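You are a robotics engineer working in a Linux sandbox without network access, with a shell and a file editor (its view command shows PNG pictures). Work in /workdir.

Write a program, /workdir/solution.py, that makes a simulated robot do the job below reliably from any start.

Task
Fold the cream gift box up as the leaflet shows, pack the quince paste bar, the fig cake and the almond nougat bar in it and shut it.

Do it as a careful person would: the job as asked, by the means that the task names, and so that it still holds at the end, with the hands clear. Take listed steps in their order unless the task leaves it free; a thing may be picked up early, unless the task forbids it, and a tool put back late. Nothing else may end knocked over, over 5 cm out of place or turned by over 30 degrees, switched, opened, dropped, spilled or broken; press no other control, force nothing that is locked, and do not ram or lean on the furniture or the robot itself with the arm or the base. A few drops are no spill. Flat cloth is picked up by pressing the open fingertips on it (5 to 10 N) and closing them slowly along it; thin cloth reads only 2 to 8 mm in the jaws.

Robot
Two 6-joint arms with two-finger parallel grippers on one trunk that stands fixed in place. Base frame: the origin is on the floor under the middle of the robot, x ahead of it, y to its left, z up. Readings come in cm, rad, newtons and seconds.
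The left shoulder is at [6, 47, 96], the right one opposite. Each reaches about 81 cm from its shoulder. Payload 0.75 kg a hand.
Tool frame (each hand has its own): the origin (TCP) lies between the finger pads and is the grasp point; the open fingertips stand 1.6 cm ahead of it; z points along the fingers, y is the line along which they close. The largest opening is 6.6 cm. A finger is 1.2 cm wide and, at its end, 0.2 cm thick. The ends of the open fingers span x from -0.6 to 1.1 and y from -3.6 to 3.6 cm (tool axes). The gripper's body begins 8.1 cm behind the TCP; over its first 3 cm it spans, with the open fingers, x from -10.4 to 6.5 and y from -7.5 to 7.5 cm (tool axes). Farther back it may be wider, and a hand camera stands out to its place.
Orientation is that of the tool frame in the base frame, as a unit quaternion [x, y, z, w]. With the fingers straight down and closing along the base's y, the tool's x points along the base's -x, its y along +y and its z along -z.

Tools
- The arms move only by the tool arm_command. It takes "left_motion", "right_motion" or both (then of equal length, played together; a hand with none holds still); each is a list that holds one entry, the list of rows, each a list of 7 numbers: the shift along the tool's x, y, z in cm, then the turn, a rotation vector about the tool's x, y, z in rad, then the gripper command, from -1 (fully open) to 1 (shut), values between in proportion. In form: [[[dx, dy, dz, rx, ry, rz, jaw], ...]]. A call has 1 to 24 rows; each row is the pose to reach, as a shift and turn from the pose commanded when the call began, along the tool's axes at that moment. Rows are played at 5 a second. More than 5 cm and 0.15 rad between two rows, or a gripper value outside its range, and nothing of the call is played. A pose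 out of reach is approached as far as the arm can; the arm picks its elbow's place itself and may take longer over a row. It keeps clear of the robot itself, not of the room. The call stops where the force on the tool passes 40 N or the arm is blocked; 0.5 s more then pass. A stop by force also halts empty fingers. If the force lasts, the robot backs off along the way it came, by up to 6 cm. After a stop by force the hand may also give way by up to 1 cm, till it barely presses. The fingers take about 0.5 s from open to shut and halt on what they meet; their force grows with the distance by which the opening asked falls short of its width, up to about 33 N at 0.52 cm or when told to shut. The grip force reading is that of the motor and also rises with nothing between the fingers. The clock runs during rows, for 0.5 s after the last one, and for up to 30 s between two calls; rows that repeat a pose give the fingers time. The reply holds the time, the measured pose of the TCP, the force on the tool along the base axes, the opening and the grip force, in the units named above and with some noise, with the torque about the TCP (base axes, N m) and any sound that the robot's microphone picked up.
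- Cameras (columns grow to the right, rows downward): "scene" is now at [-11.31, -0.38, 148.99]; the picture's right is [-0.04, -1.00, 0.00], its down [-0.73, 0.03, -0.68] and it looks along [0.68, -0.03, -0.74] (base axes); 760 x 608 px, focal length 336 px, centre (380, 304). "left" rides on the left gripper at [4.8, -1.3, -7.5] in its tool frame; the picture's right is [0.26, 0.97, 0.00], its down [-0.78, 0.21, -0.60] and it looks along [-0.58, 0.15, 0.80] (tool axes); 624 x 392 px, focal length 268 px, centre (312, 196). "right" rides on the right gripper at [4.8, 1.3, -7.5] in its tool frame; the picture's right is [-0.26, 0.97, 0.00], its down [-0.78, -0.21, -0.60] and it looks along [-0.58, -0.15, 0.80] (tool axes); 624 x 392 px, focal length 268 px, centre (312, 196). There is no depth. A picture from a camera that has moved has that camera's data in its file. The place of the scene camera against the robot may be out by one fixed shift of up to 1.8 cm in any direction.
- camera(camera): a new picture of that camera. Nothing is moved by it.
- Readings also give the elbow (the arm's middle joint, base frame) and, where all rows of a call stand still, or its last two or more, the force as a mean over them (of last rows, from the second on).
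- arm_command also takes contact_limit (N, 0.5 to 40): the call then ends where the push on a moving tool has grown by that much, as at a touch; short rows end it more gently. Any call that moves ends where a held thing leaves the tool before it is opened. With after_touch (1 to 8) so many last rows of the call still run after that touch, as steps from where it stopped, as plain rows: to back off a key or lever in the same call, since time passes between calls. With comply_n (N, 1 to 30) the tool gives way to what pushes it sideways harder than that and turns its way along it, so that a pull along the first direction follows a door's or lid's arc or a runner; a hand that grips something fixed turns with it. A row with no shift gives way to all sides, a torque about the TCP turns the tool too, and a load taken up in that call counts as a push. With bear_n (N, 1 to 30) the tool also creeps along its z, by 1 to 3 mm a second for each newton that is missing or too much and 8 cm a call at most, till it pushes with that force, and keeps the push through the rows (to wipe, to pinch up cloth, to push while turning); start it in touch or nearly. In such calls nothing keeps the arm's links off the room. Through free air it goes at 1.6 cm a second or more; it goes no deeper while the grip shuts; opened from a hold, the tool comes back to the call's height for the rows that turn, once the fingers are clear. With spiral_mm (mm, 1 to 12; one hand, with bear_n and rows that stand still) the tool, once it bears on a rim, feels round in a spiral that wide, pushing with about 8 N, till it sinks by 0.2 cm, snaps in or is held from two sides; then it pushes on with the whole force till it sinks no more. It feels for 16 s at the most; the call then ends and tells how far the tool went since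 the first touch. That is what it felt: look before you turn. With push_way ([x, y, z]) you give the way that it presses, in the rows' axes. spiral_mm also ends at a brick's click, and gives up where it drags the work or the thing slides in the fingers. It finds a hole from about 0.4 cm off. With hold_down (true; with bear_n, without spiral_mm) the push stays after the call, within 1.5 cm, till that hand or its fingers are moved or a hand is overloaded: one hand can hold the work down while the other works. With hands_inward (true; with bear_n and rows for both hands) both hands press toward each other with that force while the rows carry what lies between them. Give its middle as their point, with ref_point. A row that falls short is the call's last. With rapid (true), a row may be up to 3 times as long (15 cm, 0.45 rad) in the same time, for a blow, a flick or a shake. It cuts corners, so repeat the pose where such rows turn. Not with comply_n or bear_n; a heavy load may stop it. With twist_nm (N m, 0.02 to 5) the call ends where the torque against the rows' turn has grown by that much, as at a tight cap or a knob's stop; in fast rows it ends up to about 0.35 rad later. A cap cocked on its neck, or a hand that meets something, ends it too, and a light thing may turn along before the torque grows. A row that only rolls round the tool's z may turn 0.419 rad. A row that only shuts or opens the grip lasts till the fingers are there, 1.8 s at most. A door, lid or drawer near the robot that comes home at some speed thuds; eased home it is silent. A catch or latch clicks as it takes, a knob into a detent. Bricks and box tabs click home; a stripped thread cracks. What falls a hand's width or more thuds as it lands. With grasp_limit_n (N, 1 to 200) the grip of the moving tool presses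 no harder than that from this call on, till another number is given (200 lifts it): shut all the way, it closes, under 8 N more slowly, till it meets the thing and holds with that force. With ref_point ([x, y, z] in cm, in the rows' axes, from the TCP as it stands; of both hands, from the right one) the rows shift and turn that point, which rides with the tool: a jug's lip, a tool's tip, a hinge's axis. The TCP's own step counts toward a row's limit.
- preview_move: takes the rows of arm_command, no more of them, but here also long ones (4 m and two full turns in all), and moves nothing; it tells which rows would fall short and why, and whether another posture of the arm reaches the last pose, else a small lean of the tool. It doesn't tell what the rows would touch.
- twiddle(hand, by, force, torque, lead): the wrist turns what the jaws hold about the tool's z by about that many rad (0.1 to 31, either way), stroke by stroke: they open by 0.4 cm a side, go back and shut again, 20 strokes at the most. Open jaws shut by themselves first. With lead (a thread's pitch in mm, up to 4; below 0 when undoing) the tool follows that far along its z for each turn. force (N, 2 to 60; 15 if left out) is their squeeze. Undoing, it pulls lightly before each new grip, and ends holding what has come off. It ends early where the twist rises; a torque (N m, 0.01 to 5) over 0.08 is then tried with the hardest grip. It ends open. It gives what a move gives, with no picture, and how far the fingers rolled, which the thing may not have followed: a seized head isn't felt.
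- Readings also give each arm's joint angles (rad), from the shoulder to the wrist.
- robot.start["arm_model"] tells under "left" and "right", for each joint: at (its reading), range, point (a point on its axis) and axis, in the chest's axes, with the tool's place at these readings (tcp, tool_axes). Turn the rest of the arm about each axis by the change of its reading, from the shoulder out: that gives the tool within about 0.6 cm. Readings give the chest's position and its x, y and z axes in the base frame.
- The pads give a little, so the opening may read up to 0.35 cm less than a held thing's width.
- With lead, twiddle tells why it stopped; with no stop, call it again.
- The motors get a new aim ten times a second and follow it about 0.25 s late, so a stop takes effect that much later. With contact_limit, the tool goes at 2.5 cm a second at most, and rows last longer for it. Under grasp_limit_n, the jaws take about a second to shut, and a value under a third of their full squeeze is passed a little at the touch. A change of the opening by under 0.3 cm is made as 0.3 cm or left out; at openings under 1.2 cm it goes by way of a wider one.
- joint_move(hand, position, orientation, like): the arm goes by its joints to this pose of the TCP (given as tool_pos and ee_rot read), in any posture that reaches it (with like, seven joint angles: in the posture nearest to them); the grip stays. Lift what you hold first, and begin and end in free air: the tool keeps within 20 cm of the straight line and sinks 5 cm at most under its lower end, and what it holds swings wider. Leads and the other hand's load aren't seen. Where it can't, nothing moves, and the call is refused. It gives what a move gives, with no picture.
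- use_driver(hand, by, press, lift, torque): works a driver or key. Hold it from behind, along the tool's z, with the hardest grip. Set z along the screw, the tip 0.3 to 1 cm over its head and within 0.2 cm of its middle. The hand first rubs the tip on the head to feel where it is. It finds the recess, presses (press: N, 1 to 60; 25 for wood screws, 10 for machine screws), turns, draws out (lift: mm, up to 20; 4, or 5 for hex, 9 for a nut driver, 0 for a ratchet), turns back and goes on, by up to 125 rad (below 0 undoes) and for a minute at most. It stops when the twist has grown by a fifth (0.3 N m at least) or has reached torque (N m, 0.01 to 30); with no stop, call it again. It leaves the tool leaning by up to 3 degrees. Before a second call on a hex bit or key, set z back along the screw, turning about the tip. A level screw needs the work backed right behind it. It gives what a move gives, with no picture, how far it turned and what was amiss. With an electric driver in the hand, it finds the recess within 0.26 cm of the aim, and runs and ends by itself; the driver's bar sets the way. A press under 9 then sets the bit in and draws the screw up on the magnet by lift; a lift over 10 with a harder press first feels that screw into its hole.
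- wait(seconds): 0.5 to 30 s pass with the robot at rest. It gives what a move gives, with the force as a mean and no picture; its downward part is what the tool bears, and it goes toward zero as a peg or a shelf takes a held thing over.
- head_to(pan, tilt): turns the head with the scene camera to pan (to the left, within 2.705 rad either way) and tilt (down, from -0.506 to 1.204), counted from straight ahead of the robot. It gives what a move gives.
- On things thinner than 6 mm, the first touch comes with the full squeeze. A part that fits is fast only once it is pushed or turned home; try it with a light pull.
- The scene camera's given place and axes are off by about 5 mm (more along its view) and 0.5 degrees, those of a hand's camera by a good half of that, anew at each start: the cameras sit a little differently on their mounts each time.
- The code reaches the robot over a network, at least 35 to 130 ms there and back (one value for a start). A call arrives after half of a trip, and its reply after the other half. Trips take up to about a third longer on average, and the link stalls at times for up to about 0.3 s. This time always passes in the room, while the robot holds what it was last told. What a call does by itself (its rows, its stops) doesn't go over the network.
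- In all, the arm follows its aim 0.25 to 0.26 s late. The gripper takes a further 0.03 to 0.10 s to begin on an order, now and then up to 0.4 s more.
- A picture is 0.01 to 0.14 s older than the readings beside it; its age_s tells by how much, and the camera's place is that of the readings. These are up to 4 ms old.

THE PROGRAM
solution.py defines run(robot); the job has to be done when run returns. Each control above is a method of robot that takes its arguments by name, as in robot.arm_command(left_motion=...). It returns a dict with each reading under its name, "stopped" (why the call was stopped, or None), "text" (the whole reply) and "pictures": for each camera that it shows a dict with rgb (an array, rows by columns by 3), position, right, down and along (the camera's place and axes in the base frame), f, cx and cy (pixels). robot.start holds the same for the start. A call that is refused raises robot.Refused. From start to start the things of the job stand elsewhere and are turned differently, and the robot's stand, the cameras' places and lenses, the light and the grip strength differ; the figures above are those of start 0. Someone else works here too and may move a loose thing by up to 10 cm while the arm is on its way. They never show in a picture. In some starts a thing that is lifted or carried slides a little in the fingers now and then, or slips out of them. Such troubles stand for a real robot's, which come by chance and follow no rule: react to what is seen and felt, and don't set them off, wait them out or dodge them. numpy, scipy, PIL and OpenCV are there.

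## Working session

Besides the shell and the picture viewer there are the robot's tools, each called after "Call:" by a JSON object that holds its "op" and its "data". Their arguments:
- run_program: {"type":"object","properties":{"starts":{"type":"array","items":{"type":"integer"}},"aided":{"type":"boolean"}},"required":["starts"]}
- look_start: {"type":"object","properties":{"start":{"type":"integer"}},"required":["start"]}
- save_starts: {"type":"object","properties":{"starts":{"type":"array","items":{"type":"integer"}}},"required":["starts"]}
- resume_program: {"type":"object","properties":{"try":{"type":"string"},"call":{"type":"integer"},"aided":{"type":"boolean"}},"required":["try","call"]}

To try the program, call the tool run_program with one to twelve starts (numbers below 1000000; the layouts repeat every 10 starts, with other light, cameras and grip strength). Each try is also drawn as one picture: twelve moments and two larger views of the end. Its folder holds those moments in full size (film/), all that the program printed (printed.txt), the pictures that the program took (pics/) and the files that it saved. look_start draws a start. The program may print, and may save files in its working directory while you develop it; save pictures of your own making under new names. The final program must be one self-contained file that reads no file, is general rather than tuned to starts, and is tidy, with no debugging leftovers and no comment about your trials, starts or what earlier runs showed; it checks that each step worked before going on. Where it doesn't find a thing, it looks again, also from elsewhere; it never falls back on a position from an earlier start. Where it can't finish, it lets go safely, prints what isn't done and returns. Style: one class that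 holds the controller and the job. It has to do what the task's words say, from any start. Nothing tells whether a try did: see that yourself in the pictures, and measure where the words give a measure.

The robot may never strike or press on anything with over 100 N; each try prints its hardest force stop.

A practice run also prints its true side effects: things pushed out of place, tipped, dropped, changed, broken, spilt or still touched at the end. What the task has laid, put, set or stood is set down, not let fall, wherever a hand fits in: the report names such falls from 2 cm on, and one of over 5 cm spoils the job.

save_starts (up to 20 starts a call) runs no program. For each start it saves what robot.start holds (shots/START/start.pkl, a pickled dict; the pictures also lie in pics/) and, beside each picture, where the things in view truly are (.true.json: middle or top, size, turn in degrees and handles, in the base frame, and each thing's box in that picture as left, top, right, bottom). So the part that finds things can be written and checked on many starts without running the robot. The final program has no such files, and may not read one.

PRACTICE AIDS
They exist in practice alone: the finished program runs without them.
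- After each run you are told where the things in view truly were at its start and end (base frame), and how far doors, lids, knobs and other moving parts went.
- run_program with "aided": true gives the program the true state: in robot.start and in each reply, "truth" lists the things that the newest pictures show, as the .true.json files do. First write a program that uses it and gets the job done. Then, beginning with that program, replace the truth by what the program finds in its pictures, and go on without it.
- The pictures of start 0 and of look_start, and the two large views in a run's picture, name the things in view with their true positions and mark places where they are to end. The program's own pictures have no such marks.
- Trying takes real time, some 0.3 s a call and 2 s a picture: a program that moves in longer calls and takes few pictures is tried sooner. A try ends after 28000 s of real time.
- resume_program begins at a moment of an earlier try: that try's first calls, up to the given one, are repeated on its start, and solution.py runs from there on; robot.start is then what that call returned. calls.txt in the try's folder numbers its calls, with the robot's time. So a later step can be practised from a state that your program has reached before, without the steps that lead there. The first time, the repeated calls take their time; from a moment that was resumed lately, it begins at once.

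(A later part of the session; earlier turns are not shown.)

```bash
cd /workdir && cat src/a_head.py && cat /tmp/ed.py && cat dev/mk.py dev/final.py dev/ears.py dev/full.py dev/logs.sh dev/d.sh
```

```text
"""Folds a roll-end gift box from its flat blank, packs three sweets in it and shuts it.

Lengths are in cm, angles in degrees (joint angles in rad), forces in N. The box frame has its
origin on the table under the middle of the box's floor, u to the right, v to the lid, z up.
"""
import itertools
from contextlib import suppress
from functools import partial

import cv2
import numpy as np
from scipy.ndimage import gaussian_filter, map_coordinates
from scipy.optimize import least_squares
from scipy.spatial.transform import Rotation

HANDS = {"left": -1, "right": 1}
OTHER = {"left": "right", "right": "left"}
UP = np.array([0.0, 0.0, 1.0])


def unit(v):
    return np.asarray(v, float) / np.linalg.norm(v)


def wrap(angle, period=360.0):
    return (angle + period / 2) % period - period / 2


def cosd(angle):
    return np.cos(np.radians(angle))


def sind(angle):
    return np.sin(np.radians(angle))


def rx(angle):
    c, s = cosd(angle), sind(angle)
    return np.array([[1, 0, 0], [0, c, -s], [0, s, c]])


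def ry(angle):
    c, s = cosd(angle), sind(angle)
    return np.array([[c, 0, s], [0, 1, 0], [-s, 0, c]])


def rz(angle):
    c, s = cosd(angle), sind(angle)
    return np.array([[c, -s, 0], [s, c, 0], [0, 0, 1]])


def from_rotvec(v):
    return cv2.Rodrigues(np.array(v, float))[0]


def to_rotvec(matrix):
    return Rotation.from_matrix(matrix).as_rotvec()


# ---------------------------------------------------------------------------------------- arms

SHOULDER = np.array([6.0, -47.0, 96.0])
MIRROR = np.diag([1.0, -1.0, 1.0])
FINGERS_DOWN = np.diag([-1.0, 1.0, -1.0])
FLANGE = np.array([[0.0, 0, 1], [0, 1, 0], [-1, 0, 0]])
TIP = np.array([0.36, 0.0, 1.6])  # midway between the fingertips, in the tool frame
OPEN = 6.6
HAND_CORNERS = np.array([(x, y, z) for x, reach, z in ((-10.4, 2.3, -9.5), (-2.8, 7.5, -8.1), (2.5, 7.5, -8.1), (6.5, 2.4, -7.2))
                         for y in (-reach, reach)])
JOINT_LAG = np.array([0.002, 0.0135, 0.007, 0.003, 0.003, 0.003])  # friction over stiffness
JOINT_SAG = np.array([0.0, 0.013, -0.006, 0.0, 0.005, 0.0])
JOINT_STIFFNESS = np.array([85.0, 280.0, 270.0, 45.0, 100.0, 15.0])  # N m / rad


def lean(azimuth, elevation, roll=0.0):
    """Tool axes with the wrist in this direction from the fingertips; at roll 0 the jaws are level."""
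    return rz(azimuth + 180) @ ry(elevation - 90) @ FINGERS_DOWN @ rz(roll)


def forward(hand, q):
    """Fingertip point and tool axes at these joint angles."""
    a = np.degrees(q)
    upper = rz(a[0]) @ ry(a[1])
    fore = upper @ ry(a[2] - 90)
    axes = fore @ rx(a[3]) @ ry(a[4]) @ rx(a[5]) @ FLANGE
    tip = SHOULDER + upper @ [6, 0, 30] + fore @ [30, 0, 0] + axes @ (TIP + [0, 0, 20])
    return (MIRROR @ tip, MIRROR @ axes @ MIRROR) if hand == "left" else (tip, axes)


def inverse(hand, tip, axes):
    """Joint angles for this fingertip point and these tool axes; a RuntimeError if the arm cannot take them."""
    if hand == "left":
        tip, axes = MIRROR @ tip, MIRROR @ axes @ MIRROR
    wrist = tip - axes @ (TIP + [0, 0, 20]) - SHOULDER
    upper, fore, crook = np.hypot(6, 30), 30.0, np.arctan2(6, 30)
    if np.linalg.norm(wrist) > 59.9:
        raise RuntimeError(f"the {hand} arm is too short")
    bend = np.arccos((wrist @ wrist - upper ** 2 - fore ** 2) / (2 * upper * fore))
    waist = np.arctan2(wrist[1], wrist[0])
    shoulder = (np.arctan2(np.hypot(*wrist[:2]), wrist[2]) - crook
                - np.arctan2(fore * np.sin(bend), upper + fore * np.cos(bend)))
    local = (rz(np.degrees(waist)) @ ry(np.degrees(shoulder + bend + crook) - 90)).T @ axes
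    pitch = np.arccos(np.clip(local[0, 2], -1, 1))
    twist = np.arctan2(local[1, 2], -local[2, 2])
    jaws = (rx(np.degrees(twist)) @ ry(np.degrees(pitch))).T @ local[:, 1]
    roll = np.arctan2(jaws[2], jaws[1])
    if shoulder > 1.17 or not 0.1 < pitch < 2.12 or max(abs(twist), abs(roll)) > 2.95:
        raise RuntimeError(f"a joint of the {hand} arm is at its limit")
    return np.array([waist, shoulder, bend + crook, twist, pitch, roll])


def command_row(start, end, jaw):
    """The row of an arm command that leads from one (tip, axes) to another."""
    shift = start[1].T @ (end[0] - end[1] @ TIP - start[0]) + TIP
    return np.r_[shift, to_rotvec(start[1].T @ end[1]), np.clip(1 - 2 * jaw / OPEN, -1, 1)].tolist()


def within_row(hand, start, end):
    """The joint angles as far from start toward end as one row may go."""
    row = command_row(forward(hand, start), forward(hand, end), 0.0)
    return start + (end - start) / max(1.0, np.linalg.norm(row[:3]) / 4.8, np.linalg.norm(row[3:6]) / 0.143)


def levers(hand, q):
    """For each joint, how the fingertip point moves per radian."""
    tip = forward(hand, q)[0]
    return np.array([forward(hand, q + 1e-5 * e)[0] - tip for e in np.eye(6)]) / 1e-5


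# ----------------------------------------------------------------------------------------- box

CARD = 0.3
HALF_DEPTH = 5.75
LID_HINGE = np.array([0.0, 5.8, 5.43])
FRONT = np.array([0.0, -1.0, 0.0])


def both_halves(points):
    return points + [(-u, v) for u, v in points[::-1]]


def make_panels():
    """Each panel's parent, a point on its crease, the way outward from it, and its flat outline."""
    panels = {
        "floor": (None, (0, 0), (1, 0), both_halves([(10.33, -5.75), (10.33, 5.75)])),
        "front": ("floor", (0, -5.75), (0, -1), both_halves([(9.98, -11.05), (9.98, -5.75)])),
        "back": ("floor", (0, 5.75), (0, 1), both_halves([(9.98, 5.75), (9.98, 11.03)])),
        "lid": ("back", (0, 11.03), (0, 1), both_halves([(9.2, 11.03), (9.2, 22.2)])),
        "tuck": ("lid", (0, 22.2), (0, 1), both_halves([(8.85, 22.2), (8.85, 25.2), (8.3, 26.4), (7.0, 26.95)])),
    }
    ear = [(9.98, 5.95), (15.0, 5.95), (15.5, 6.2), (15.5, 9.3), (12.8, 10.7), (9.98, 10.95)]
    for hand, side in HANDS.items():
        for name, parent, outline in (
                ("front ear", "front", [(u, -v) for u, v in ear]),
                ("back ear", "back", ear),
                ("outer", "floor", [(10.33, -5.75), (15.64, -5.75), (15.64, 5.75), (10.33, 5.75)]),
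                ("top", f"{hand} outer", [(15.64, -5.6), (16.3, -5.6), (16.3, 5.6), (15.64, 5.6)]),
                ("inner", f"{hand} top", [(16.3, -5.45), (21.6, -5.3), (21.6, 5.3), (16.3, 5.45)]),
                ("wing", "lid", [(9.2, 11.1), (11.2, 12.2), (13.0, 14.6), (13.8, 17.2), (13.8, 20.3), (9.2, 21.6)])):
            panels[f"{hand} {name}"] = (parent, (side * outline[0][0], 0), (side, 0),
                                        [(side * u, v) for u, v in outline])
    return {name: (parent, np.array([*point, CARD / 2]), np.array([*way, 0.0]),
                   np.array([(u, v, CARD / 2) for u, v in outline]))
            for name, (parent, point, way, outline) in panels.items()}


PANELS = make_panels()


def panel_frames(folds):
    """For each panel, the turn and shift that take its flat points to where these folds put them."""
    frames = {None: (np.eye(3), np.zeros(3))}
    for name, (parent, point, way, _) in PANELS.items():
        turn, shift = frames[parent]
        fold = from_rotvec(np.array([way[1], -way[0], 0]) * np.radians(folds.get(name, 0.0)))
        frames[name] = (turn @ fold, shift + turn @ (point - fold @ point))
    return frames


def rim_samples(outline, spacing=0.4):
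    """Points along a convex outline, with the edge's direction and its outward normal at each."""
    rows = []
    for a, b in zip(outline, np.roll(outline, -1, 0)):
        count = int(np.linalg.norm(b - a) / spacing)
        normal = np.cross(unit(b - a), UP)
        normal *= np.sign(normal @ (a - outline.mean(0)))
        rows += [(a + (b - a) * (k + 0.5) / count, unit(b - a), normal) for k in range(count)]
    return np.array(rows)


RIMS = {name: rim_samples(panel[3]) for name, panel in PANELS.items()}
RIM_OWNER = np.concatenate([np.full(len(rim), k) for k, rim in enumerate(RIMS.values())])
RIM = np.concatenate(list(RIMS.values()))


def folded(folds, points, owners):
    """Flat points of the blank, each on the panel with that number, after folding."""
    frames = panel_frames(folds)
    turns = np.array([frames[name][0] for name in PANELS])
    shifts = np.array([frames[name][1] for name in PANELS])
    return np.einsum("nij,nj->ni", turns[owners], points) + shifts[owners]


# ------------------------------------------------------------------------------------ pictures

# outlines of the two fingertips as the right hand's camera sees them, in the tool frame
FINGER_OUTLINES = np.array([[(0.6, 4.15, 1.62), (0.88, 3.3, 1.62), (-0.16, 3.3, 1.62), (-1.21, 3.68, 1.62)],
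                            [(0.6, -4.37, 1.62), (0.88, -3.3, 1.62), (-0.16, -3.3, 1.62), (-1.3, -4.04, 1.62)]])


def project(view, pose, points):
    """Pixels of these points for a camera at this pose (position, axes); nan behind the camera."""
    d = (points - pose[0]) @ pose[1]
    depth = np.where(d[..., 2:] > 1.0, d[..., 2:], np.nan)
    return view["centre"] + view["f"] * d[..., :2] / depth


def on_plane(view, pose, pixels, height):
    """The points at this height that these pixels show; far away for pixels above the horizon."""
    rays = (pixels - view["centre"]) / view["f"] @ pose[1][:, :2].T + pose[1][:, 2]
    return pose[0] + rays * (height - pose[0][2]) / np.minimum(rays[..., 2:], -1e-3)


def sample(image, pixels):
    pixels = np.nan_to_num(pixels, nan=-9.0)
    return map_coordinates(image, [pixels[..., 1], pixels[..., 0]], order=1, cval=0.0)


def silhouette(view, pose, folds):
    """Mask of the pixels that the card covers."""
    mask = np.zeros(view["blue"].shape, np.uint8)
    frames = panel_frames(folds)
    for name, panel in PANELS.items():
        turn, shift = frames[name]
        corners = np.concatenate([panel[3] + CARD / 2 * UP, panel[3] - CARD / 2 * UP]) @ turn.T + shift
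        pixels = project(view, pose, corners)
        if np.isfinite(pixels).all():
            cv2.fillConvexPoly(mask, cv2.convexHull(np.int32(pixels * 16)), 1, shift=4)
    return mask


def match_rim(view, pose, folds, reach):
    """Finds the card's edge against the table within reach pixels of where it is expected.

    Returns the flat points that were found, their panels, their pixels and the edge's normals.
    """
    def seen(points):
        return project(view, pose, folded(folds, points, RIM_OWNER))

    middle = seen(RIM[:, 0])
    normal = (seen(RIM[:, 0] + 0.05 * RIM[:, 1]) - middle)[:, ::-1] * [1, -1]
    normal /= np.linalg.norm(normal, axis=1, keepdims=True) + 1e-9
    normal *= np.sign(((seen(RIM[:, 0] + 0.05 * RIM[:, 2]) - middle) * normal).sum(1))[:, None]
    face = np.sign(((seen(RIM[:, 0] + 0.05 * UP) - middle) * normal).sum(1))
    points = RIM[:, 0] + np.nan_to_num(face)[:, None] * CARD / 2 * UP
    pixels = seen(points)
    covered = silhouette(view, pose, folds).astype(np.float32)
    keep = np.isfinite(pixels + normal).all(1)
    keep &= (sample(covered, pixels + 2 * normal) < 0.3) & (sample(covered, pixels + 4 * normal) < 0.3)
    points, owners, pixels, normal = points[keep], RIM_OWNER[keep], pixels[keep], normal[keep]

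    steps = np.arange(-reach - 3, reach + 3.1, 0.5)
    line = pixels[:, None] + normal[:, None] * steps[:, None]
    blue, card, wood = (sample(view[key], line) for key in ("blue", "card", "wood"))
    drop = (blue[:, 4:-8] - blue[:, 8:-4]) * (card[:, :-12] > 0.5) * (wood[:, 12:] > 0.5)
    best = np.argmax(drop * np.exp(-0.5 * (steps[6:-6] / reach) ** 2), 1).clip(1, drop.shape[1] - 2)
    before, peak, after = (drop[np.arange(len(best)), best + k] for k in (-1, 0, 1))
    offset = steps[6:-6][best] + 0.5 * np.clip(0.5 * (before - after) / np.minimum(before - 2 * peak + after, -1e-3), -1, 1)
    good = peak > 14
    return points[good], owners[good], (pixels + normal * offset[:, None])[good], normal[good]


def edge_support(view, slopes, pose, folds, names):
    """How much of the rim of these panels, and of those that hang on them, lies on edges in the picture."""
    family = set(names)
    for child, panel in PANELS.items():
        family |= {child} if panel[0] in family else set()
    own = np.isin(RIM_OWNER, [k for k, panel in enumerate(PANELS) if panel in family])
    first, second = (project(view, pose, folded(folds, RIM[own, 0] + k * RIM[own, 1], RIM_OWNER[own])) for k in (0, 0.4))
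    along = np.nan_to_num(second - first)
    length = np.linalg.norm(along, axis=1)
    normal = along[:, ::-1] * [1, -1] / (length[:, None] + 1e-9)
    reach = 2 if view["camera"] in HANDS else 1
    right, down = (sample(slope, first[:, None] + normal[:, None] * np.arange(-reach, reach + 1)[:, None])
                   for slope in slopes)
    across = abs(right * normal[:, :1] + down * normal[:, 1:]) - 0.5 * abs(right * normal[:, 1:] - down * normal[:, :1])
    return (across.max(1) / 0.04).clip(0, 1) @ np.minimum(length, 1)


def align(views, state, spread, reaches):
    """Fits the parameters x so that the card's outline lies on its edges in all the views.

    state(x) gives the cameras' poses in the box frame and the folds; spread is how far each
    parameter may well be from zero. Returns x, its covariance and the number of edge points that fit.
    """
    x = np.zeros(len(spread))
    prior = np.diag(1 / np.square(spread))
    information, fitting = prior, 0
    for reach in reaches:
        poses, folds = state(x)
        matches = [match_rim(view, pose, folds, reach) for view, pose in zip(views, poses)]

        def errors(y):
            poses, folds = state(y)
            return np.nan_to_num(np.concatenate([
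                ((project(view, pose, folded(folds, points, owners)) - pixels) * normal).sum(1)
                for view, pose, (points, owners, pixels, normal) in zip(views, poses, matches)]))

        error = errors(x)
        slopes = np.column_stack([(errors(x + 1e-3 * s * e) - error) / (1e-3 * s)
                                  for s, e in zip(spread, np.eye(len(x)))])
        for _ in range(5):
            weight = 0.2 / ((0.2 * reach) ** 2 + error ** 2)
            information = slopes.T @ (slopes * weight[:, None]) + prior
            step = -np.linalg.solve(information, slopes.T @ (weight * error) + prior @ x)
            x, error = x + step, error + slopes @ step
        fitting = int((abs(error) < 1.0).sum())
    return x, np.linalg.inv(information), fitting


def find_finger(view, pixels):
    """How far a fingertip's outline lies in the picture from these pixels."""
    points, normals = [], []
    for a, b in zip(pixels, pixels[1:]):
        normal = unit((b - a)[::-1] * [1, -1])
        normals += [normal * np.sign(normal @ (a - pixels.mean(0)))] * 12
        points += list(a + (b - a) * np.linspace(0.1, 0.9, 12)[:, None])
    points, normals = np.array(points), np.array(normals)
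    shift = np.zeros(2)
    for span, step in ((24, 1.0), (1.2, 0.15)):
        grid = shift + np.array(list(itertools.product(np.arange(-span, span + 0.01, step), repeat=2)))
        inside, outside = (sample(view["red"], grid[:, None] + points + k * normals) for k in (-1, 1))
        dark = sample(view["red"], grid[:, None] + points - 4 * normals) < 70
        shift = grid[np.argmax((np.sqrt((outside - inside).clip(0)) * dark).sum(1))]
    return shift


# ------------------------------------------------------------------------------------- packets

WRAPPERS = {"quince paste bar": (0.585, 0.304, 0.111), "fig cake": (0.385, 0.23, 0.385),
            "almond nougat bar": (0.308, 0.452, 0.24)}  # shares of red, green and blue
PACKET = np.array([7.8, 4.2, 2.1])


def grasp_height(axes):
    """How far over the table the fingertips' middle has to be, so that the lower one keeps off it."""
    return 0.8 + 0.6 * abs(axes[2, 1])


def colours(view, pose, points):
    """The shares of red, green and blue that the view shows at these points, and their brightness."""
    pixels = project(view, pose, points)
    rgb = np.stack([sample(view[key], pixels) for key in ("red", "green", "blue")], -1)
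    light = rgb.sum(-1)
    return rgb / (light[..., None] + 1), light


def has_hue(name, shares, light):
    """Which of these colours may be the packet's wrapper, in glare or in shade."""
    tint, wanted = shares - 1 / 3, np.array(WRAPPERS[name]) - 1 / 3
    along = tint @ unit(wanted)
    return (light > 60) & (along > 0.3 * np.linalg.norm(wanted)) & (along > 0.78 * np.linalg.norm(tint, axis=-1))


def match_packet(view, pose, name, middle, span, cell, yaws, far):
    """Looks for a packet's top, a white label in a frame of its wrapper's colour, within span of this point.

    The leaflet, which begins at x = far, is left out. Returns how well it fits, and its x, y and yaw.
    """
    half, reach = int(6 / cell), int((span + 6) / cell)
    x, y = np.mgrid[-reach:reach + 1, -reach:reach + 1] * cell
    shares, light = colours(view, pose, middle + np.dstack([x, y, 0 * x]))
    wrapper, white = (np.clip(1.6 - np.linalg.norm(shares - colour, axis=2) / 0.06, 0, 1) for colour in (WRAPPERS[name], 1 / 3))
    layers = np.float32(np.dstack([wrapper, white * np.clip(light / 200 - 0.7, 0, 1), has_hue(name, shares, light)]))
    layers[middle[0] + x > np.where(abs(middle[1] + y) < 32, far, 72)] = 0
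    x, y = np.mgrid[-half:half + 1, -half:half + 1] * cell
    best = (0.0, None)
    for yaw in yaws:
        along, across = abs(x * cosd(yaw) + y * sind(yaw)), abs(y * cosd(yaw) - x * sind(yaw))
        top, label = (np.clip(np.minimum(part * PACKET[0] - along, part * PACKET[1] - across) / cell + 0.5, 0, 1)
                      for part in (0.5, 0.35))
        round_it = np.maximum(along - PACKET[0] / 2, across - PACKET[1] / 2) > 1.4
        frame, label, round_it = (mask / mask.sum() for mask in (top - label, label, round_it))
        shape = np.float32(np.dstack([frame + 0.2 * label - round_it, 0.8 * label - 0.6 * frame - 0.2 * round_it,
                                      0.5 * frame - 0.2 * round_it]))
        _, score, _, (column, row) = cv2.minMaxLoc(cv2.matchTemplate(layers, shape, cv2.TM_CCORR))
        if score > best[0]:
            best = (score, np.array([*(middle[:2] + (np.array([row, column]) + half - reach) * cell), yaw]))
    return best
def sub(p,a,b,n=1):
    p='/workdir/'+p; s=open(p).read(); assert s.count(a)==n,(p,a,s.count(a)); open(p,'w').write(s.replace(a,b))
def between(p,a,b,new):
    p='/workdir/'+p; s=open(p).read(); i=s.index(a); j=s.index(b,i) if b else len(s); open(p,'w').write(s[:i]+new+s[j:])
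# usage: mk.py script.py [run state]
import sys,glob,base64,pickle
parts=sorted(glob.glob('/workdir/src/[a-z]_*.py')); st=''
if len(sys.argv)>2:
    d=glob.glob('/workdir/runs/'+sys.argv[2]+'*')[0]; raw=open(f'{d}/state_{sys.argv[3]}.pkl','rb').read(); st=base64.b64encode(raw).decode(); print(d.split('/')[-1],'call',pickle.loads(raw)[0])
src=''.join(open(p).read() for p in parts)+f'\nSTATE={st!r}\n'+open(sys.argv[1]).read()
compile(src,'solution.py','exec'); open('/workdir/solution.py','w').write(src)
# builds the final solution.py from src/ without the development hooks
import glob,re,ast
src=''.join(open(p).read() for p in sorted(glob.glob('/workdir/src/[a-y]_*.py')))
out=[]
for l in src.split('\n'):
    if re.match(r'\s*self\.(note|mark|keep|report)\(',l) or re.match(r'\s*self\.bare =',l): continue
    if re.match(r'\s*names = \[f"\{hand\} \{part\}"',l): continue
    out.append(l)
s='\n'.join(out).rstrip()+'\n\n\ndef run(robot):\n    BoxPacker(robot).do_job()\n'
s=s.replace('"""\n\n        def ','"""\n        def ')
compile(s,'solution.py','exec'); open('/workdir/solution.py','w').write(s)
def script(b):
    b.ready=True
    for st in b.steps()[5:7]:
        b.achieve(st[0],st[1],(lambda c=st[2]: c() or 1),*st[3:])
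def script(b):
    b.do_job(); b.note('END','lid','tuck','left wing','right wing')
# usage: logs.sh [prefix] [grep pattern]
p=${1:-$(ls /workdir/runs | tail -1 | cut -c1-3)}; [ "$p" = "-" ] && p=$(ls /workdir/runs | tail -1 | cut -c1-3)
for d in /workdir/runs/${p}_*; do echo "== $(basename $d)"; grep -E "${2:-.}" $d/log.txt | cut -c1-260; done
# dry run summary: worst clearance per function
python3 dev/dry.py 2>&1 | python3 -c "
import sys,re,collections
W=collections.OrderedDict()
for l in sys.stdin:
    if not l.startswith('#'): print(l.rstrip()[:200]); continue
    p=l.split(); fn=p[1].replace('<lambda>/','')
    for t in p[3:]:
        pass
    for m in re.finditer(r'(\S+\|[a-zA-Z. 0-9]+):(\S+?)@',' '.join(p[3:])):
        k,v=m.group(1),m.group(2); d=W.setdefault(fn,{})
        try: v=float(v); d[k]=min(v,d.get(k,9))
        except ValueError: d[k]=v
for f,d in W.items(): print(f,' '.join(f'{k}:{v}' for k,v in d.items())[:220])
"; grep -E "PRINT|FAILED" /tmp/dry/log.txt
```

```bash
cd /workdir && cat src/b_core.py
```

```text
def to_table(view, pose, height, key, cell=0.5):
    """A layer of the view as a map of the plane at this height: rows along x, columns along y."""
    x, y = np.meshgrid(np.arange(*MAP_X, cell), np.arange(*MAP_Y, cell), indexing="ij")
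    return sample(view[key], project(view, pose, np.stack([x, y, np.full_like(x, height)], -1)))


MAP_X, MAP_Y = (-10.0, 95.0), (-70.0, 70.0)
PRESS_POINTS = [np.array([side * u, v, CARD]) for side in (-1, 1) for u, v in (
    (19, 0), (13, 0), (12.7, -8.3), (12.7, 8.3), (11.3, 18), (6, 24.5), (7, -8.4), (7, 13), (7, 0))]
BLANK_MIDDLE = np.array([0.0, 6.0, 0.0])
HOLD_FORCE = 17.0
AJAR = 1.5  # jaws that hold a wing to the lid without pressing it flat, which would set it too far in
FOLD_RANGES = {"front": (0.0, 79), "back": (0.0, 91), "ear": (-36.0, 91)}  # where a crease may rest with the sides open
SLOTS = (-5.4, 0.0, 5.4)  # u of the packets in the box
ASIDE = np.array([22.0, -3.0, 15.0])  # where a hand is clear of the box, in the box frame


class BoxPacker:
    """Drives both arms and does the job. A step that goes wrong raises a RuntimeError and is tried again."""

    def __init__(self, robot):
        self.robot = robot
        self.reading = robot.start
        self.offset = {hand: np.zeros(6) for hand in HANDS}  # true joint angles less the readings
        self.mount_error = {camera: np.zeros(6) for camera in (*HANDS, "scene")}
        self.white = {}
        self.goal, self.aim, self.way, self.push, self.jaw = {}, {}, {}, {}, {}
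        for hand in HANDS:
            self.resync(hand)
            self.jaw[hand] = self.width(hand)
        self.sightings, self.fingertips, self.stations = [], [], []
        self.origin, self.yaw, self.folds = np.zeros(3), 0.0, {}
        self.table, self.far = None, None  # the table's outline, and the x where the things at its back begin
        self.clicks, self.latched, self.ready = 0, set(), False

    # ------------------------------------------------------------------------------------ motion

    def joints(self, hand):
        return np.array(self.reading[f"{hand}_joint angles"])[[0, 1, 3, 4, 5, 6]]

    def width(self, hand):
        return self.reading[f"{hand}_gripper_width"]

    def where(self, hand):
        return forward(hand, self.joints(hand) + self.offset[hand])

    def resync(self, hand):
        """Takes the arm's measured posture as its commanded one, as the robot does after a stop."""
        self.goal[hand] = self.joints(hand) + self.offset[hand]
        self.aim[hand] = self.joints(hand) - JOINT_SAG
        self.way[hand], self.push[hand] = np.zeros(6), np.zeros(3)

    def rows(self, hand, waypoints, step):
        """Straight lines through the waypoints (tip, axes, jaw, push), cut into rows; None keeps a value."""
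        last = [*forward(hand, self.goal[hand]), self.jaw[hand], self.push[hand]]
        rows = []
        for waypoint in waypoints:
            tip, axes, jaw, push = [old if new is None else np.asarray(new, float)
                                    for old, new in itertools.zip_longest(last, waypoint)]
            turn = to_rotvec(last[1].T @ axes)
            count = int(np.ceil(max(1, np.linalg.norm(tip - last[0]) / step - 1e-6, np.linalg.norm(turn) / 0.11,
                                    np.linalg.norm(push - last[3]) / 5)))
            for part in np.arange(1, count + 1) / count:
                q = inverse(hand, last[0] + part * (tip - last[0]), last[1] @ from_rotvec(part * turn))
                rows.append((q, last[2] + part * (jaw - last[2]), last[3] + part * (push - last[3])))
            last = [tip, axes, jaw, push]
        return rows

    def joint_rows(self, hand, tip, axes, jaw):
        """Rows for a straight flight in which the wrist's joints turn evenly, so that it cannot flip."""
        start, end = self.goal[hand], inverse(hand, tip, axes)
        first = last = forward(hand, start)
        rows, q = [], start
        for part in np.linspace(0, 1, 300)[1:-1]:
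            q = q + (end - start) / 299
            q[:3] += np.linalg.solve(levers(hand, q)[:3].T, first[0] + part * (tip - first[0]) - forward(hand, q)[0])
            pose = forward(hand, q)
            if np.linalg.norm(pose[0] - last[0]) > 3.0 or np.linalg.norm(to_rotvec(last[1].T @ pose[1])) > 0.1:
                rows.append((q, jaw, np.zeros(3)))
                last = pose
        return rows + [(end, jaw, np.zeros(3))]

    def play(self, paths, hold=0, settle=False, **options):
        """Plays rows on one arm or both, leading each joint by its friction; False after a stop."""
        length = max(map(len, paths.values())) + hold
        for first in range(0, length, 24):
            motions = {}
            for hand, path in paths.items():
                start, motion = forward(hand, self.aim[hand]), []
                for k in range(first, min(first + 24, length)):
                    q, jaw, push = path[min(k, len(path) - 1)]
                    self.way[hand] = np.clip(self.way[hand] + (q - self.goal[hand]) / 0.002, -1, 1)
                    self.aim[hand] = within_row(hand, self.aim[hand], q - self.offset[hand] - JOINT_SAG + JOINT_LAG * self.way[hand]
                                                + levers(hand, q) @ push / 100 / JOINT_STIFFNESS)
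                    self.goal[hand], self.jaw[hand], self.push[hand] = q, float(jaw), push
                    motion.append(command_row(start, forward(hand, self.aim[hand]), jaw))
                motions[f"{hand}_motion"] = [motion]
            try:
                self.reading = self.robot.arm_command(**motions, **options)
            except self.robot.Refused as refusal:
                raise RuntimeError(f"a move was refused: {refusal}") from refusal
            self.clicks += self.reading["text"].partition("heard:")[2].count("click")
            if self.reading["stopped"] or "out of reach" in self.reading["text"]:
                holding = {hand: [(self.goal[hand], self.jaw[hand], self.push[hand])] * 2
                           for hand in HANDS if hand not in paths and self.push[hand].any() and self.reading["stopped"]}
                for hand in HANDS if self.reading["stopped"] else paths:
                    self.resync(hand)
                if holding:
                    self.play(holding)
                return False
        if settle:
            for hand in paths:
                error = self.joints(hand) + self.offset[hand] - self.goal[hand]
                self.aim[hand] = self.aim[hand] + 0.7 * error * (abs(self.way[hand]) > 0.99)
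        return True

    def can_follow(self, hand, postures):
        """Asks the robot whether the arm can pass through these joint angles without meeting the robot itself."""
        postures = [*np.linspace(self.goal[hand], postures[0], 7)[1:-1], *postures]
        motion = [command_row(forward(hand, self.aim[hand]), forward(hand, q - self.offset[hand] - JOINT_SAG), OPEN)
                  for q in postures]
        try:
            return "fall short" not in self.robot.preview_move(**{f"{hand}_motion": [motion]})["text"]
        except self.robot.Refused:
            return False

    def move(self, hand, *waypoints, step=3.0, **options):
        return self.play({hand: self.rows(hand, waypoints, step)}, **options)

    def touch(self, hand, *waypoints, **options):
        """A move that has to reach its end."""
        if not self.move(hand, *waypoints, **options):
            raise RuntimeError(f"the {hand} hand was stopped")

    def move_both(self, waypoints, step=3.0, **options):
        """Moves the hands together, so that they pass each of their waypoints at the same time."""
        return self.play({hand: self.rows(hand, points, step) for hand, points in waypoints.items()}, **options)

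    def fly(self, targets):
        """Takes hands through free air to (tip, axes, jaw)."""
        paths = {}
        for hand, target in targets.items():
            try:
                paths[hand] = self.rows(hand, [target], 3.5)
                if abs(np.diff([self.goal[hand]] + [row[0] for row in paths[hand]], axis=0)).max() > 0.3:
                    raise RuntimeError("the wrist would flip")
            except RuntimeError:
                paths[hand] = self.joint_rows(hand, *target[:3])
        if not self.play(paths, hold=1, settle=True):
            raise RuntimeError("an arm was stopped on its way")

    def at(self, point):
        return self.origin + rz(self.yaw) @ point

    def in_box(self, hand):
        """Where the hand's fingertips are, in the box frame."""
        return rz(-self.yaw) @ (self.where(hand)[0] - self.origin)

    def pose(self, hand, point, axes, jaw=0.0, finger=(0, 0, 0), push=(0, 0, 0)):
        """A waypoint from values in the box frame, given as for the right hand and mirrored for the left.

        The point is midway between the fingertips, or on the one that lies more in the direction finger.
        """
        flip = rz(self.yaw) @ np.diag([HANDS[hand], 1.0, 1.0])
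        tip = point - axes[:, 1] * np.sign(axes[:, 1] @ finger) * jaw / 2
        return self.origin + flip @ tip, flip @ axes @ np.diag([1.0, HANDS[hand], 1.0]), jaw, flip @ push

    def room_pose(self, hand, point, azimuth, elevation, roll=0.0):
        """The same from values in the base frame, with the height counted from the table."""
        flip = MIRROR if hand == "left" else np.eye(3)
        return flip @ point + self.origin[2] * UP, flip @ lean(azimuth, elevation, roll) @ flip

    def park(self):
        self.fly({hand: (*self.room_pose(hand, (27, -41, 99 - self.origin[2]), -160, 85), OPEN) for hand in HANDS})

    # ------------------------------------------------------------------------------------ seeing

    def take(self, camera):
        """A new picture, white-balanced and split into the layers that the searches use."""
        picture = self.robot.camera(camera=camera)["pictures"][camera]
        rgb = gaussian_filter(picture["rgb"].astype(np.float32), (0.7, 0.7, 0))
        bright = (rgb[..., 0] > 150) & (rgb[..., 2] > 0.64 * rgb[..., 0])
        if camera not in self.white and bright.sum() > 3000:
            self.white[camera] = np.median(rgb[bright], 0)
        red, green, blue = np.moveaxis(rgb * 205 / self.white.get(camera, np.array([210, 200, 180])), -1, 0)
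        axes = Rotation.from_matrix(np.column_stack([picture[key] for key in ("right", "down", "along")])).as_matrix()
        view = {"camera": camera, "f": picture["f"], "centre": np.array([picture["cx"], picture["cy"]]) - 0.5,
                "mount": (np.array(picture["position"]), axes), "q": None,
                "red": red, "green": green, "blue": blue,
                "card": np.float32((blue > 0.66 * red) & (red > 78) & (green > 0.8 * red)),
                "wood": np.float32((blue < 0.6 * red) & (red > 40) & (green < 0.88 * red))}
        if camera in HANDS:
            view["q"] = self.joints(camera)
            tip, tool = forward(camera, view["q"])
            view["mount"] = (tool.T @ (view["mount"][0] - tip) + TIP, tool.T @ axes)
        return view

    @staticmethod
    def mounted(view, error):
        return view["mount"][0] + error[:3], view["mount"][1] @ from_rotvec(error[3:])

    def camera_pose(self, view, offset=None, mount_error=None):
        """Where the camera truly was, in the base frame."""
        camera = view["camera"]
        position, axes = self.mounted(view, (mount_error or self.mount_error)[camera])
        if camera not in HANDS:
            return position, axes
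        tip, tool = forward(camera, view["q"] + (offset or self.offset)[camera])
        return tip + tool @ (position - TIP), tool @ axes

    @staticmethod
    def in_box_frame(pose, origin, yaw):
        return rz(-yaw) @ (pose[0] - origin), rz(-yaw) @ pose[1]

    def search_blank(self, view):
        """Looks for the flat blank's shape all over the table, and for the table's height by its size."""
        pose, best = self.camera_pose(view), (0.0, None, None)
        heights = [self.origin[2]] if self.stations else np.arange(66.0, 84.0, 2.0)
        shapes = {}
        for yaw in range(-180, 180, 4):
            shape = np.zeros((65, 65), np.uint8)
            for panel in PANELS.values():
                cv2.fillConvexPoly(shape, np.int32(((panel[3] @ rz(yaw).T)[:, 1::-1] + 32) * 16), 1, shift=4)
            ring = cv2.dilate(shape, np.ones((7, 7), np.uint8)) - shape
            shapes[yaw] = np.float32(shape / shape.sum() - ring / ring.sum())
        for height in heights:
            signs = np.float32(to_table(view, pose, height, "card", 1.0) - to_table(view, pose, height, "wood", 1.0))
            for yaw, shape in shapes.items():
                _, score, _, (column, row) = cv2.minMaxLoc(cv2.matchTemplate(signs, shape, cv2.TM_CCORR))
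                if score > best[0]:
                    best = (score, np.array([MAP_X[0] + row + 32, MAP_Y[0] + column + 32, height]), yaw)
        if best[0] < 0.85:
            return False
        _, self.origin, self.yaw = best
        return self.track([view], reaches=(6, 4, 3, 2), slack=2.0) > 60

    def track(self, views, free=(), reaches=(12, 8, 5, 3, 2), slack=1.0):
        """Refines the box's place and the folds named in free; returns how many edge points agree."""
        cameras = [self.camera_pose(view) for view in views]

        def unpack(x):
            return (self.origin + [x[0], x[1], 0], self.yaw + x[2],
                    {**self.folds, **{name: self.folds.get(name, 0.0) + d for name, d in zip(free, x[3:])}})

        def state(x):
            origin, yaw, folds = unpack(x)
            return [self.in_box_frame(camera, origin, yaw) for camera in cameras], folds

        x, _, fitting = align(views, state, np.r_[slack, slack, 3 * slack, [6.0] * len(free)], reaches)
        self.origin, self.yaw, self.folds = unpack(x)
        return fitting

    def sight(self, view):
        """Notes where the camera stood against the flat blank, and where it saw the fingertips."""
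        position, axes = self.in_box_frame(self.camera_pose(view), self.origin, self.yaw)
        own = view["camera"] in HANDS

        def state(x):
            return [(position + x[:3], from_rotvec(x[3:]) @ axes)], {}

        spread = [1.0] * 3 + [0.06] * 3 if own else [3.0] * 3 + [0.04] * 3
        x, covariance, fitting = align([view], state, np.array(spread),
                                       (35, 25, 15, 8, 5, 3, 2) if own else (6, 4, 3, 2))
        note = {key: view[key] for key in ("camera", "q", "mount", "f", "centre")}
        if fitting > 45:
            noise = np.diag(np.square([0.05] * 3 + [0.002] * 3)) if own else 0.0
            self.sightings.append({**note, "pose": state(x)[0][0], "station": len(self.stations) - 1,
                                   "weight": np.linalg.inv(np.linalg.cholesky(covariance + noise))})
        if own and self.width(view["camera"]) > OPEN - 0.1:
            for outline in FINGER_OUTLINES * [1, HANDS[view["camera"]], 1]:
                pixels = project(view, view["mount"], outline)
                self.fingertips.append({**note, "point": outline[1:3].mean(0), "pixel": find_finger(view, pixels)
                                        + project(view, view["mount"], outline[1:3].mean(0))})

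    def calibrate(self):
        """Fits joint offsets, camera mounts, table height and the blank's places to all the sightings."""
        spread = np.r_[[0.04] * 12, ([0.25] * 3 + [0.005] * 3) * 2, [1.2] * 3 + [0.009] * 3]

        def unpack(x):
            return (dict(zip(HANDS, x[:12].reshape(2, 6))), dict(zip(self.mount_error, x[12:30].reshape(3, 6))),
                    x[30], x[31:].reshape(-1, 3))

        def errors(x):
            offset, mount_error, height, stations = unpack(x)
            rows = [x[:30] / spread]
            for note in self.sightings:
                bx, by, yaw = stations[note["station"]]
                position, axes = self.in_box_frame(self.camera_pose(note, offset, mount_error), [bx, by, height], yaw)
                rows.append(note["weight"] @ np.r_[position - note["pose"][0], to_rotvec(axes @ note["pose"][1].T)])
            for note in self.fingertips:
                mount = self.mounted(note, mount_error[note["camera"]])
                rows.append((project(note, mount, note["point"]) - note["pixel"]) / 1.5)
            return np.concatenate(rows)

        start = np.r_[np.ravel(list(self.offset.values())), np.ravel(list(self.mount_error.values())),
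                      self.origin[2], np.ravel(self.stations)]
        fit = least_squares(errors, start, loss="soft_l1", f_scale=2.0, x_scale="jac", max_nfev=30)
        offset, self.mount_error, height, stations = unpack(fit.x)
        for hand in HANDS:
            self.goal[hand] = self.goal[hand] + offset[hand] - self.offset[hand]
        self.offset, self.stations = offset, list(stations)
        self.origin, self.yaw = np.array([*stations[-1][:2], height]), stations[-1][2]
        return fit

    def find_blank(self):
        """Finds the flat blank in the scene camera, moving the arms out of the way if need be."""
        for attempt in range(3):
            view = self.take("scene")
            if self.search_blank(view):
                return view
            self.fly({hand: (*self.room_pose(hand, (26, -44, 99 + 3 * attempt - self.origin[2]), -170, 85), OPEN) for hand in HANDS})
        raise RuntimeError("the flat box is not to be seen")

    def survey(self, poses):
        """Takes pictures of the blank from these poses of both hands and calibrates the robot with them."""
        for _ in range(3):
            view = self.find_blank()
            origin, yaw, count = self.origin, self.yaw, len(self.sightings)
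            self.stations.append(np.array([*origin[:2], yaw]))
            self.sight(view)
            for pose in poses:
                self.fly({hand: (*self.room_pose(hand, *pose), OPEN) for hand in HANDS})
                for hand in HANDS:
                    self.sight(self.take(hand))
            self.park()
            self.find_blank()
            if np.linalg.norm(self.origin - origin) < 0.3 and abs(wrap(self.yaw - yaw)) < 1.0:
                return self.calibrate()
            del self.sightings[count:], self.stations[-1]
        raise RuntimeError("the box does not lie still")

    def map_table(self, view):
        """Notes the part of the table that is seen to be there, and where the things at its back begin."""
        pose = self.camera_pose(view)
        wood = np.uint8((to_table(view, pose, self.origin[2], "wood", 1.0) > 0.5) & (abs(np.arange(*MAP_Y)) < 48))
        _, labels, stats, _ = cv2.connectedComponentsWithStats(cv2.morphologyEx(wood, cv2.MORPH_OPEN, np.ones((3, 3))))
        areas = stats[1:, cv2.CC_STAT_AREA]
        rows, columns = np.nonzero(np.isin(labels, 1 + np.flatnonzero(areas > 0.25 * areas.max())))
        self.table = cv2.convexHull(np.float32(np.c_[rows + MAP_X[0], columns + MAP_Y[0]]))
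        blank = silhouette(view, self.in_box_frame(pose, self.origin, self.yaw), self.folds)
        view["other"] = view["card"] * (1 - cv2.dilate(blank, np.ones((7, 7), np.uint8)))
        x = np.arange(*MAP_X, 0.5)
        middle = abs(np.arange(*MAP_Y, 0.5)) < 25
        blocked = (to_table(view, pose, self.origin[2], "other")[:, middle] > 0.5).sum(1) > 16
        self.far = x[np.argmax((blocked & (x > 50)) | (x > 80))]

    # ------------------------------------------------------------------------- moving the blank

    def work_place(self):
        """Origin and yaw for the box, lid away from the robot; the flat blank lies a little askew, to leave room for the hand."""
        x = max(37.0, self.table[..., 0].min() + 8.5)
        if self.folds.get("back", 0) > 30:
            return np.array([x + 0.5, 0.0, self.origin[2]]), -90.0
        if self.folds.get("front", 0) > 22:
            return np.array([min(self.far - 28.0, x - 0.5), -1.0, self.origin[2]]), -90.0
        return np.array([min(self.far - 28.8, x - 0.5), 2.0, self.origin[2]]), -76.0

    def blank_path(self, middle, turn, count):
        """The blank's origin and yaw while its middle goes straight to this place and it turns so far."""
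        start = self.at(BLANK_MIDDLE)
        return [(start + part * (middle - start) - rz(self.yaw + part * turn) @ BLANK_MIDDLE, self.yaw + part * turn)
                for part in np.linspace(0, 1, count)]

    def plan_drag(self, middle, turn):
        """The two points, as far apart as can be, by which the hands can take the blank along that path."""
        path = self.blank_path(middle, turn, 4)
        farthest = [(origin + RIM[::4, 0] @ rz(yaw).T)[:, 0].max() for origin, yaw in path]
        if max(farthest) > max(self.far - 1.0, farthest[0] + 0.1):
            return None
        tracks = {hand: [] for hand in HANDS}
        for hand, point in itertools.product(HANDS, PRESS_POINTS):
            track = np.array([origin + rz(yaw) @ point for origin, yaw in path])
            try:
                for tip in track:
                    inverse(hand, tip, self.drag_axes(hand))
            except RuntimeError:
                continue
            if all(tip[0] > 28 and cv2.pointPolygonTest(self.table, tuple(map(float, tip[:2])), True) > 1 for tip in track):
                tracks[hand].append((point, track))
        pairs = [(np.linalg.norm(a - b), {"left": a, "right": b})
                 for (a, left), (b, right) in itertools.product(tracks["left"], tracks["right"])
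                 if (left - right)[:, 1].min() > 9]
        apart, points = max(pairs, key=lambda pair: pair[0], default=(0, None))
        return points if apart > 22 or abs(turn) < 15 else None

    def drag_axes(self, hand):
        return self.room_pose(hand, (0, 0, 0), -112, 58)[1]

    def drag(self, points, middle, turn):
        """Presses two fingertips on the blank and slides it over the table."""
        path = self.blank_path(middle, turn, 9)
        tracks = {hand: np.array([origin + rz(yaw) @ point for origin, yaw in path]) + 0.3 * UP
                  for hand, point in points.items()}
        self.fly({hand: (track[0] + 7 * UP, self.drag_axes(hand), 0.0) for hand, track in tracks.items()})
        self.move_both({hand: [(track[0] + 1.5 * UP,)] for hand, track in tracks.items()}, step=1.5, settle=True)
        self.move_both({hand: [(track[0],), (None, None, None, -10 * UP)] for hand, track in tracks.items()}, step=0.5)
        pace = max(np.linalg.norm(np.diff(track, axis=0), axis=1).max() for track in tracks.values())
        paths = {}
        for hand, track in tracks.items():
            fine = np.array([np.interp(np.linspace(0, 8, int(8 * pace) + 4), range(9), c) for c in track.T]).T
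            paths[hand] = [(b, None, None, 5 * (b - a) / (np.linalg.norm(b - a) + 0.05) - 10 * UP)
                           for a, b in zip(fine, fine[1:])]
        self.play({hand: [(inverse(hand, tip, self.drag_axes(hand)), 0.0, push) for tip, _, _, push in path]
                   for hand, path in paths.items()}, hold=1)
        self.move_both({hand: [(self.where(hand)[0], None, None, np.zeros(3)), (self.where(hand)[0] + 7 * UP,)]
                        for hand in HANDS}, step=2.0)
        self.origin, self.yaw = path[-1]

    def place_blank(self):
        """Slides and turns the flat blank to where both arms can work on it, with its lid away from the robot."""
        for _ in range(12):
            self.map_table(self.find_blank())
            origin, yaw = self.work_place()
            goal, needed = origin + rz(yaw) @ BLANK_MIDDLE, wrap(yaw - self.yaw)
            pivot = np.array([min(self.far - 26.5, 43.0), 0.0, self.origin[2]])
            if abs(needed) < 4 and np.linalg.norm(self.origin - origin) < 1.5:
                return
            for limit in (60, 48, 36, 24, 12, 0):
                turn = np.clip(needed, -limit, limit)
                middle = goal if turn == needed else pivot
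                points = self.plan_drag(middle, turn)
                if points:
                    self.drag(points, middle, turn)
                    self.park()
                    break
        raise RuntimeError("the flat box could not be brought into place")

    def prepare(self):
        self.robot.head_to(pan=0.0, tilt=0.95)
        self.park()
        self.survey([((36, -14, 20), -130, 85, 0), ((42, -15, 16), -100, 62, 35), ((33, -13, 17), -130, 60, 80)])
        self.map_table(self.find_blank())
        self.mark("surveyed")
        self.clear_room(list(WRAPPERS))
        self.mark("cleared")
        self.place_blank()
        self.survey([((38, -17, 9), -90, 35, 90), ((48, -14, 11), -90, 45, 90), ((36, -11, 11), -110, 65, 0),
                     ((38, -12, 13), -150, 55, 60)])
        self.ready = True
```

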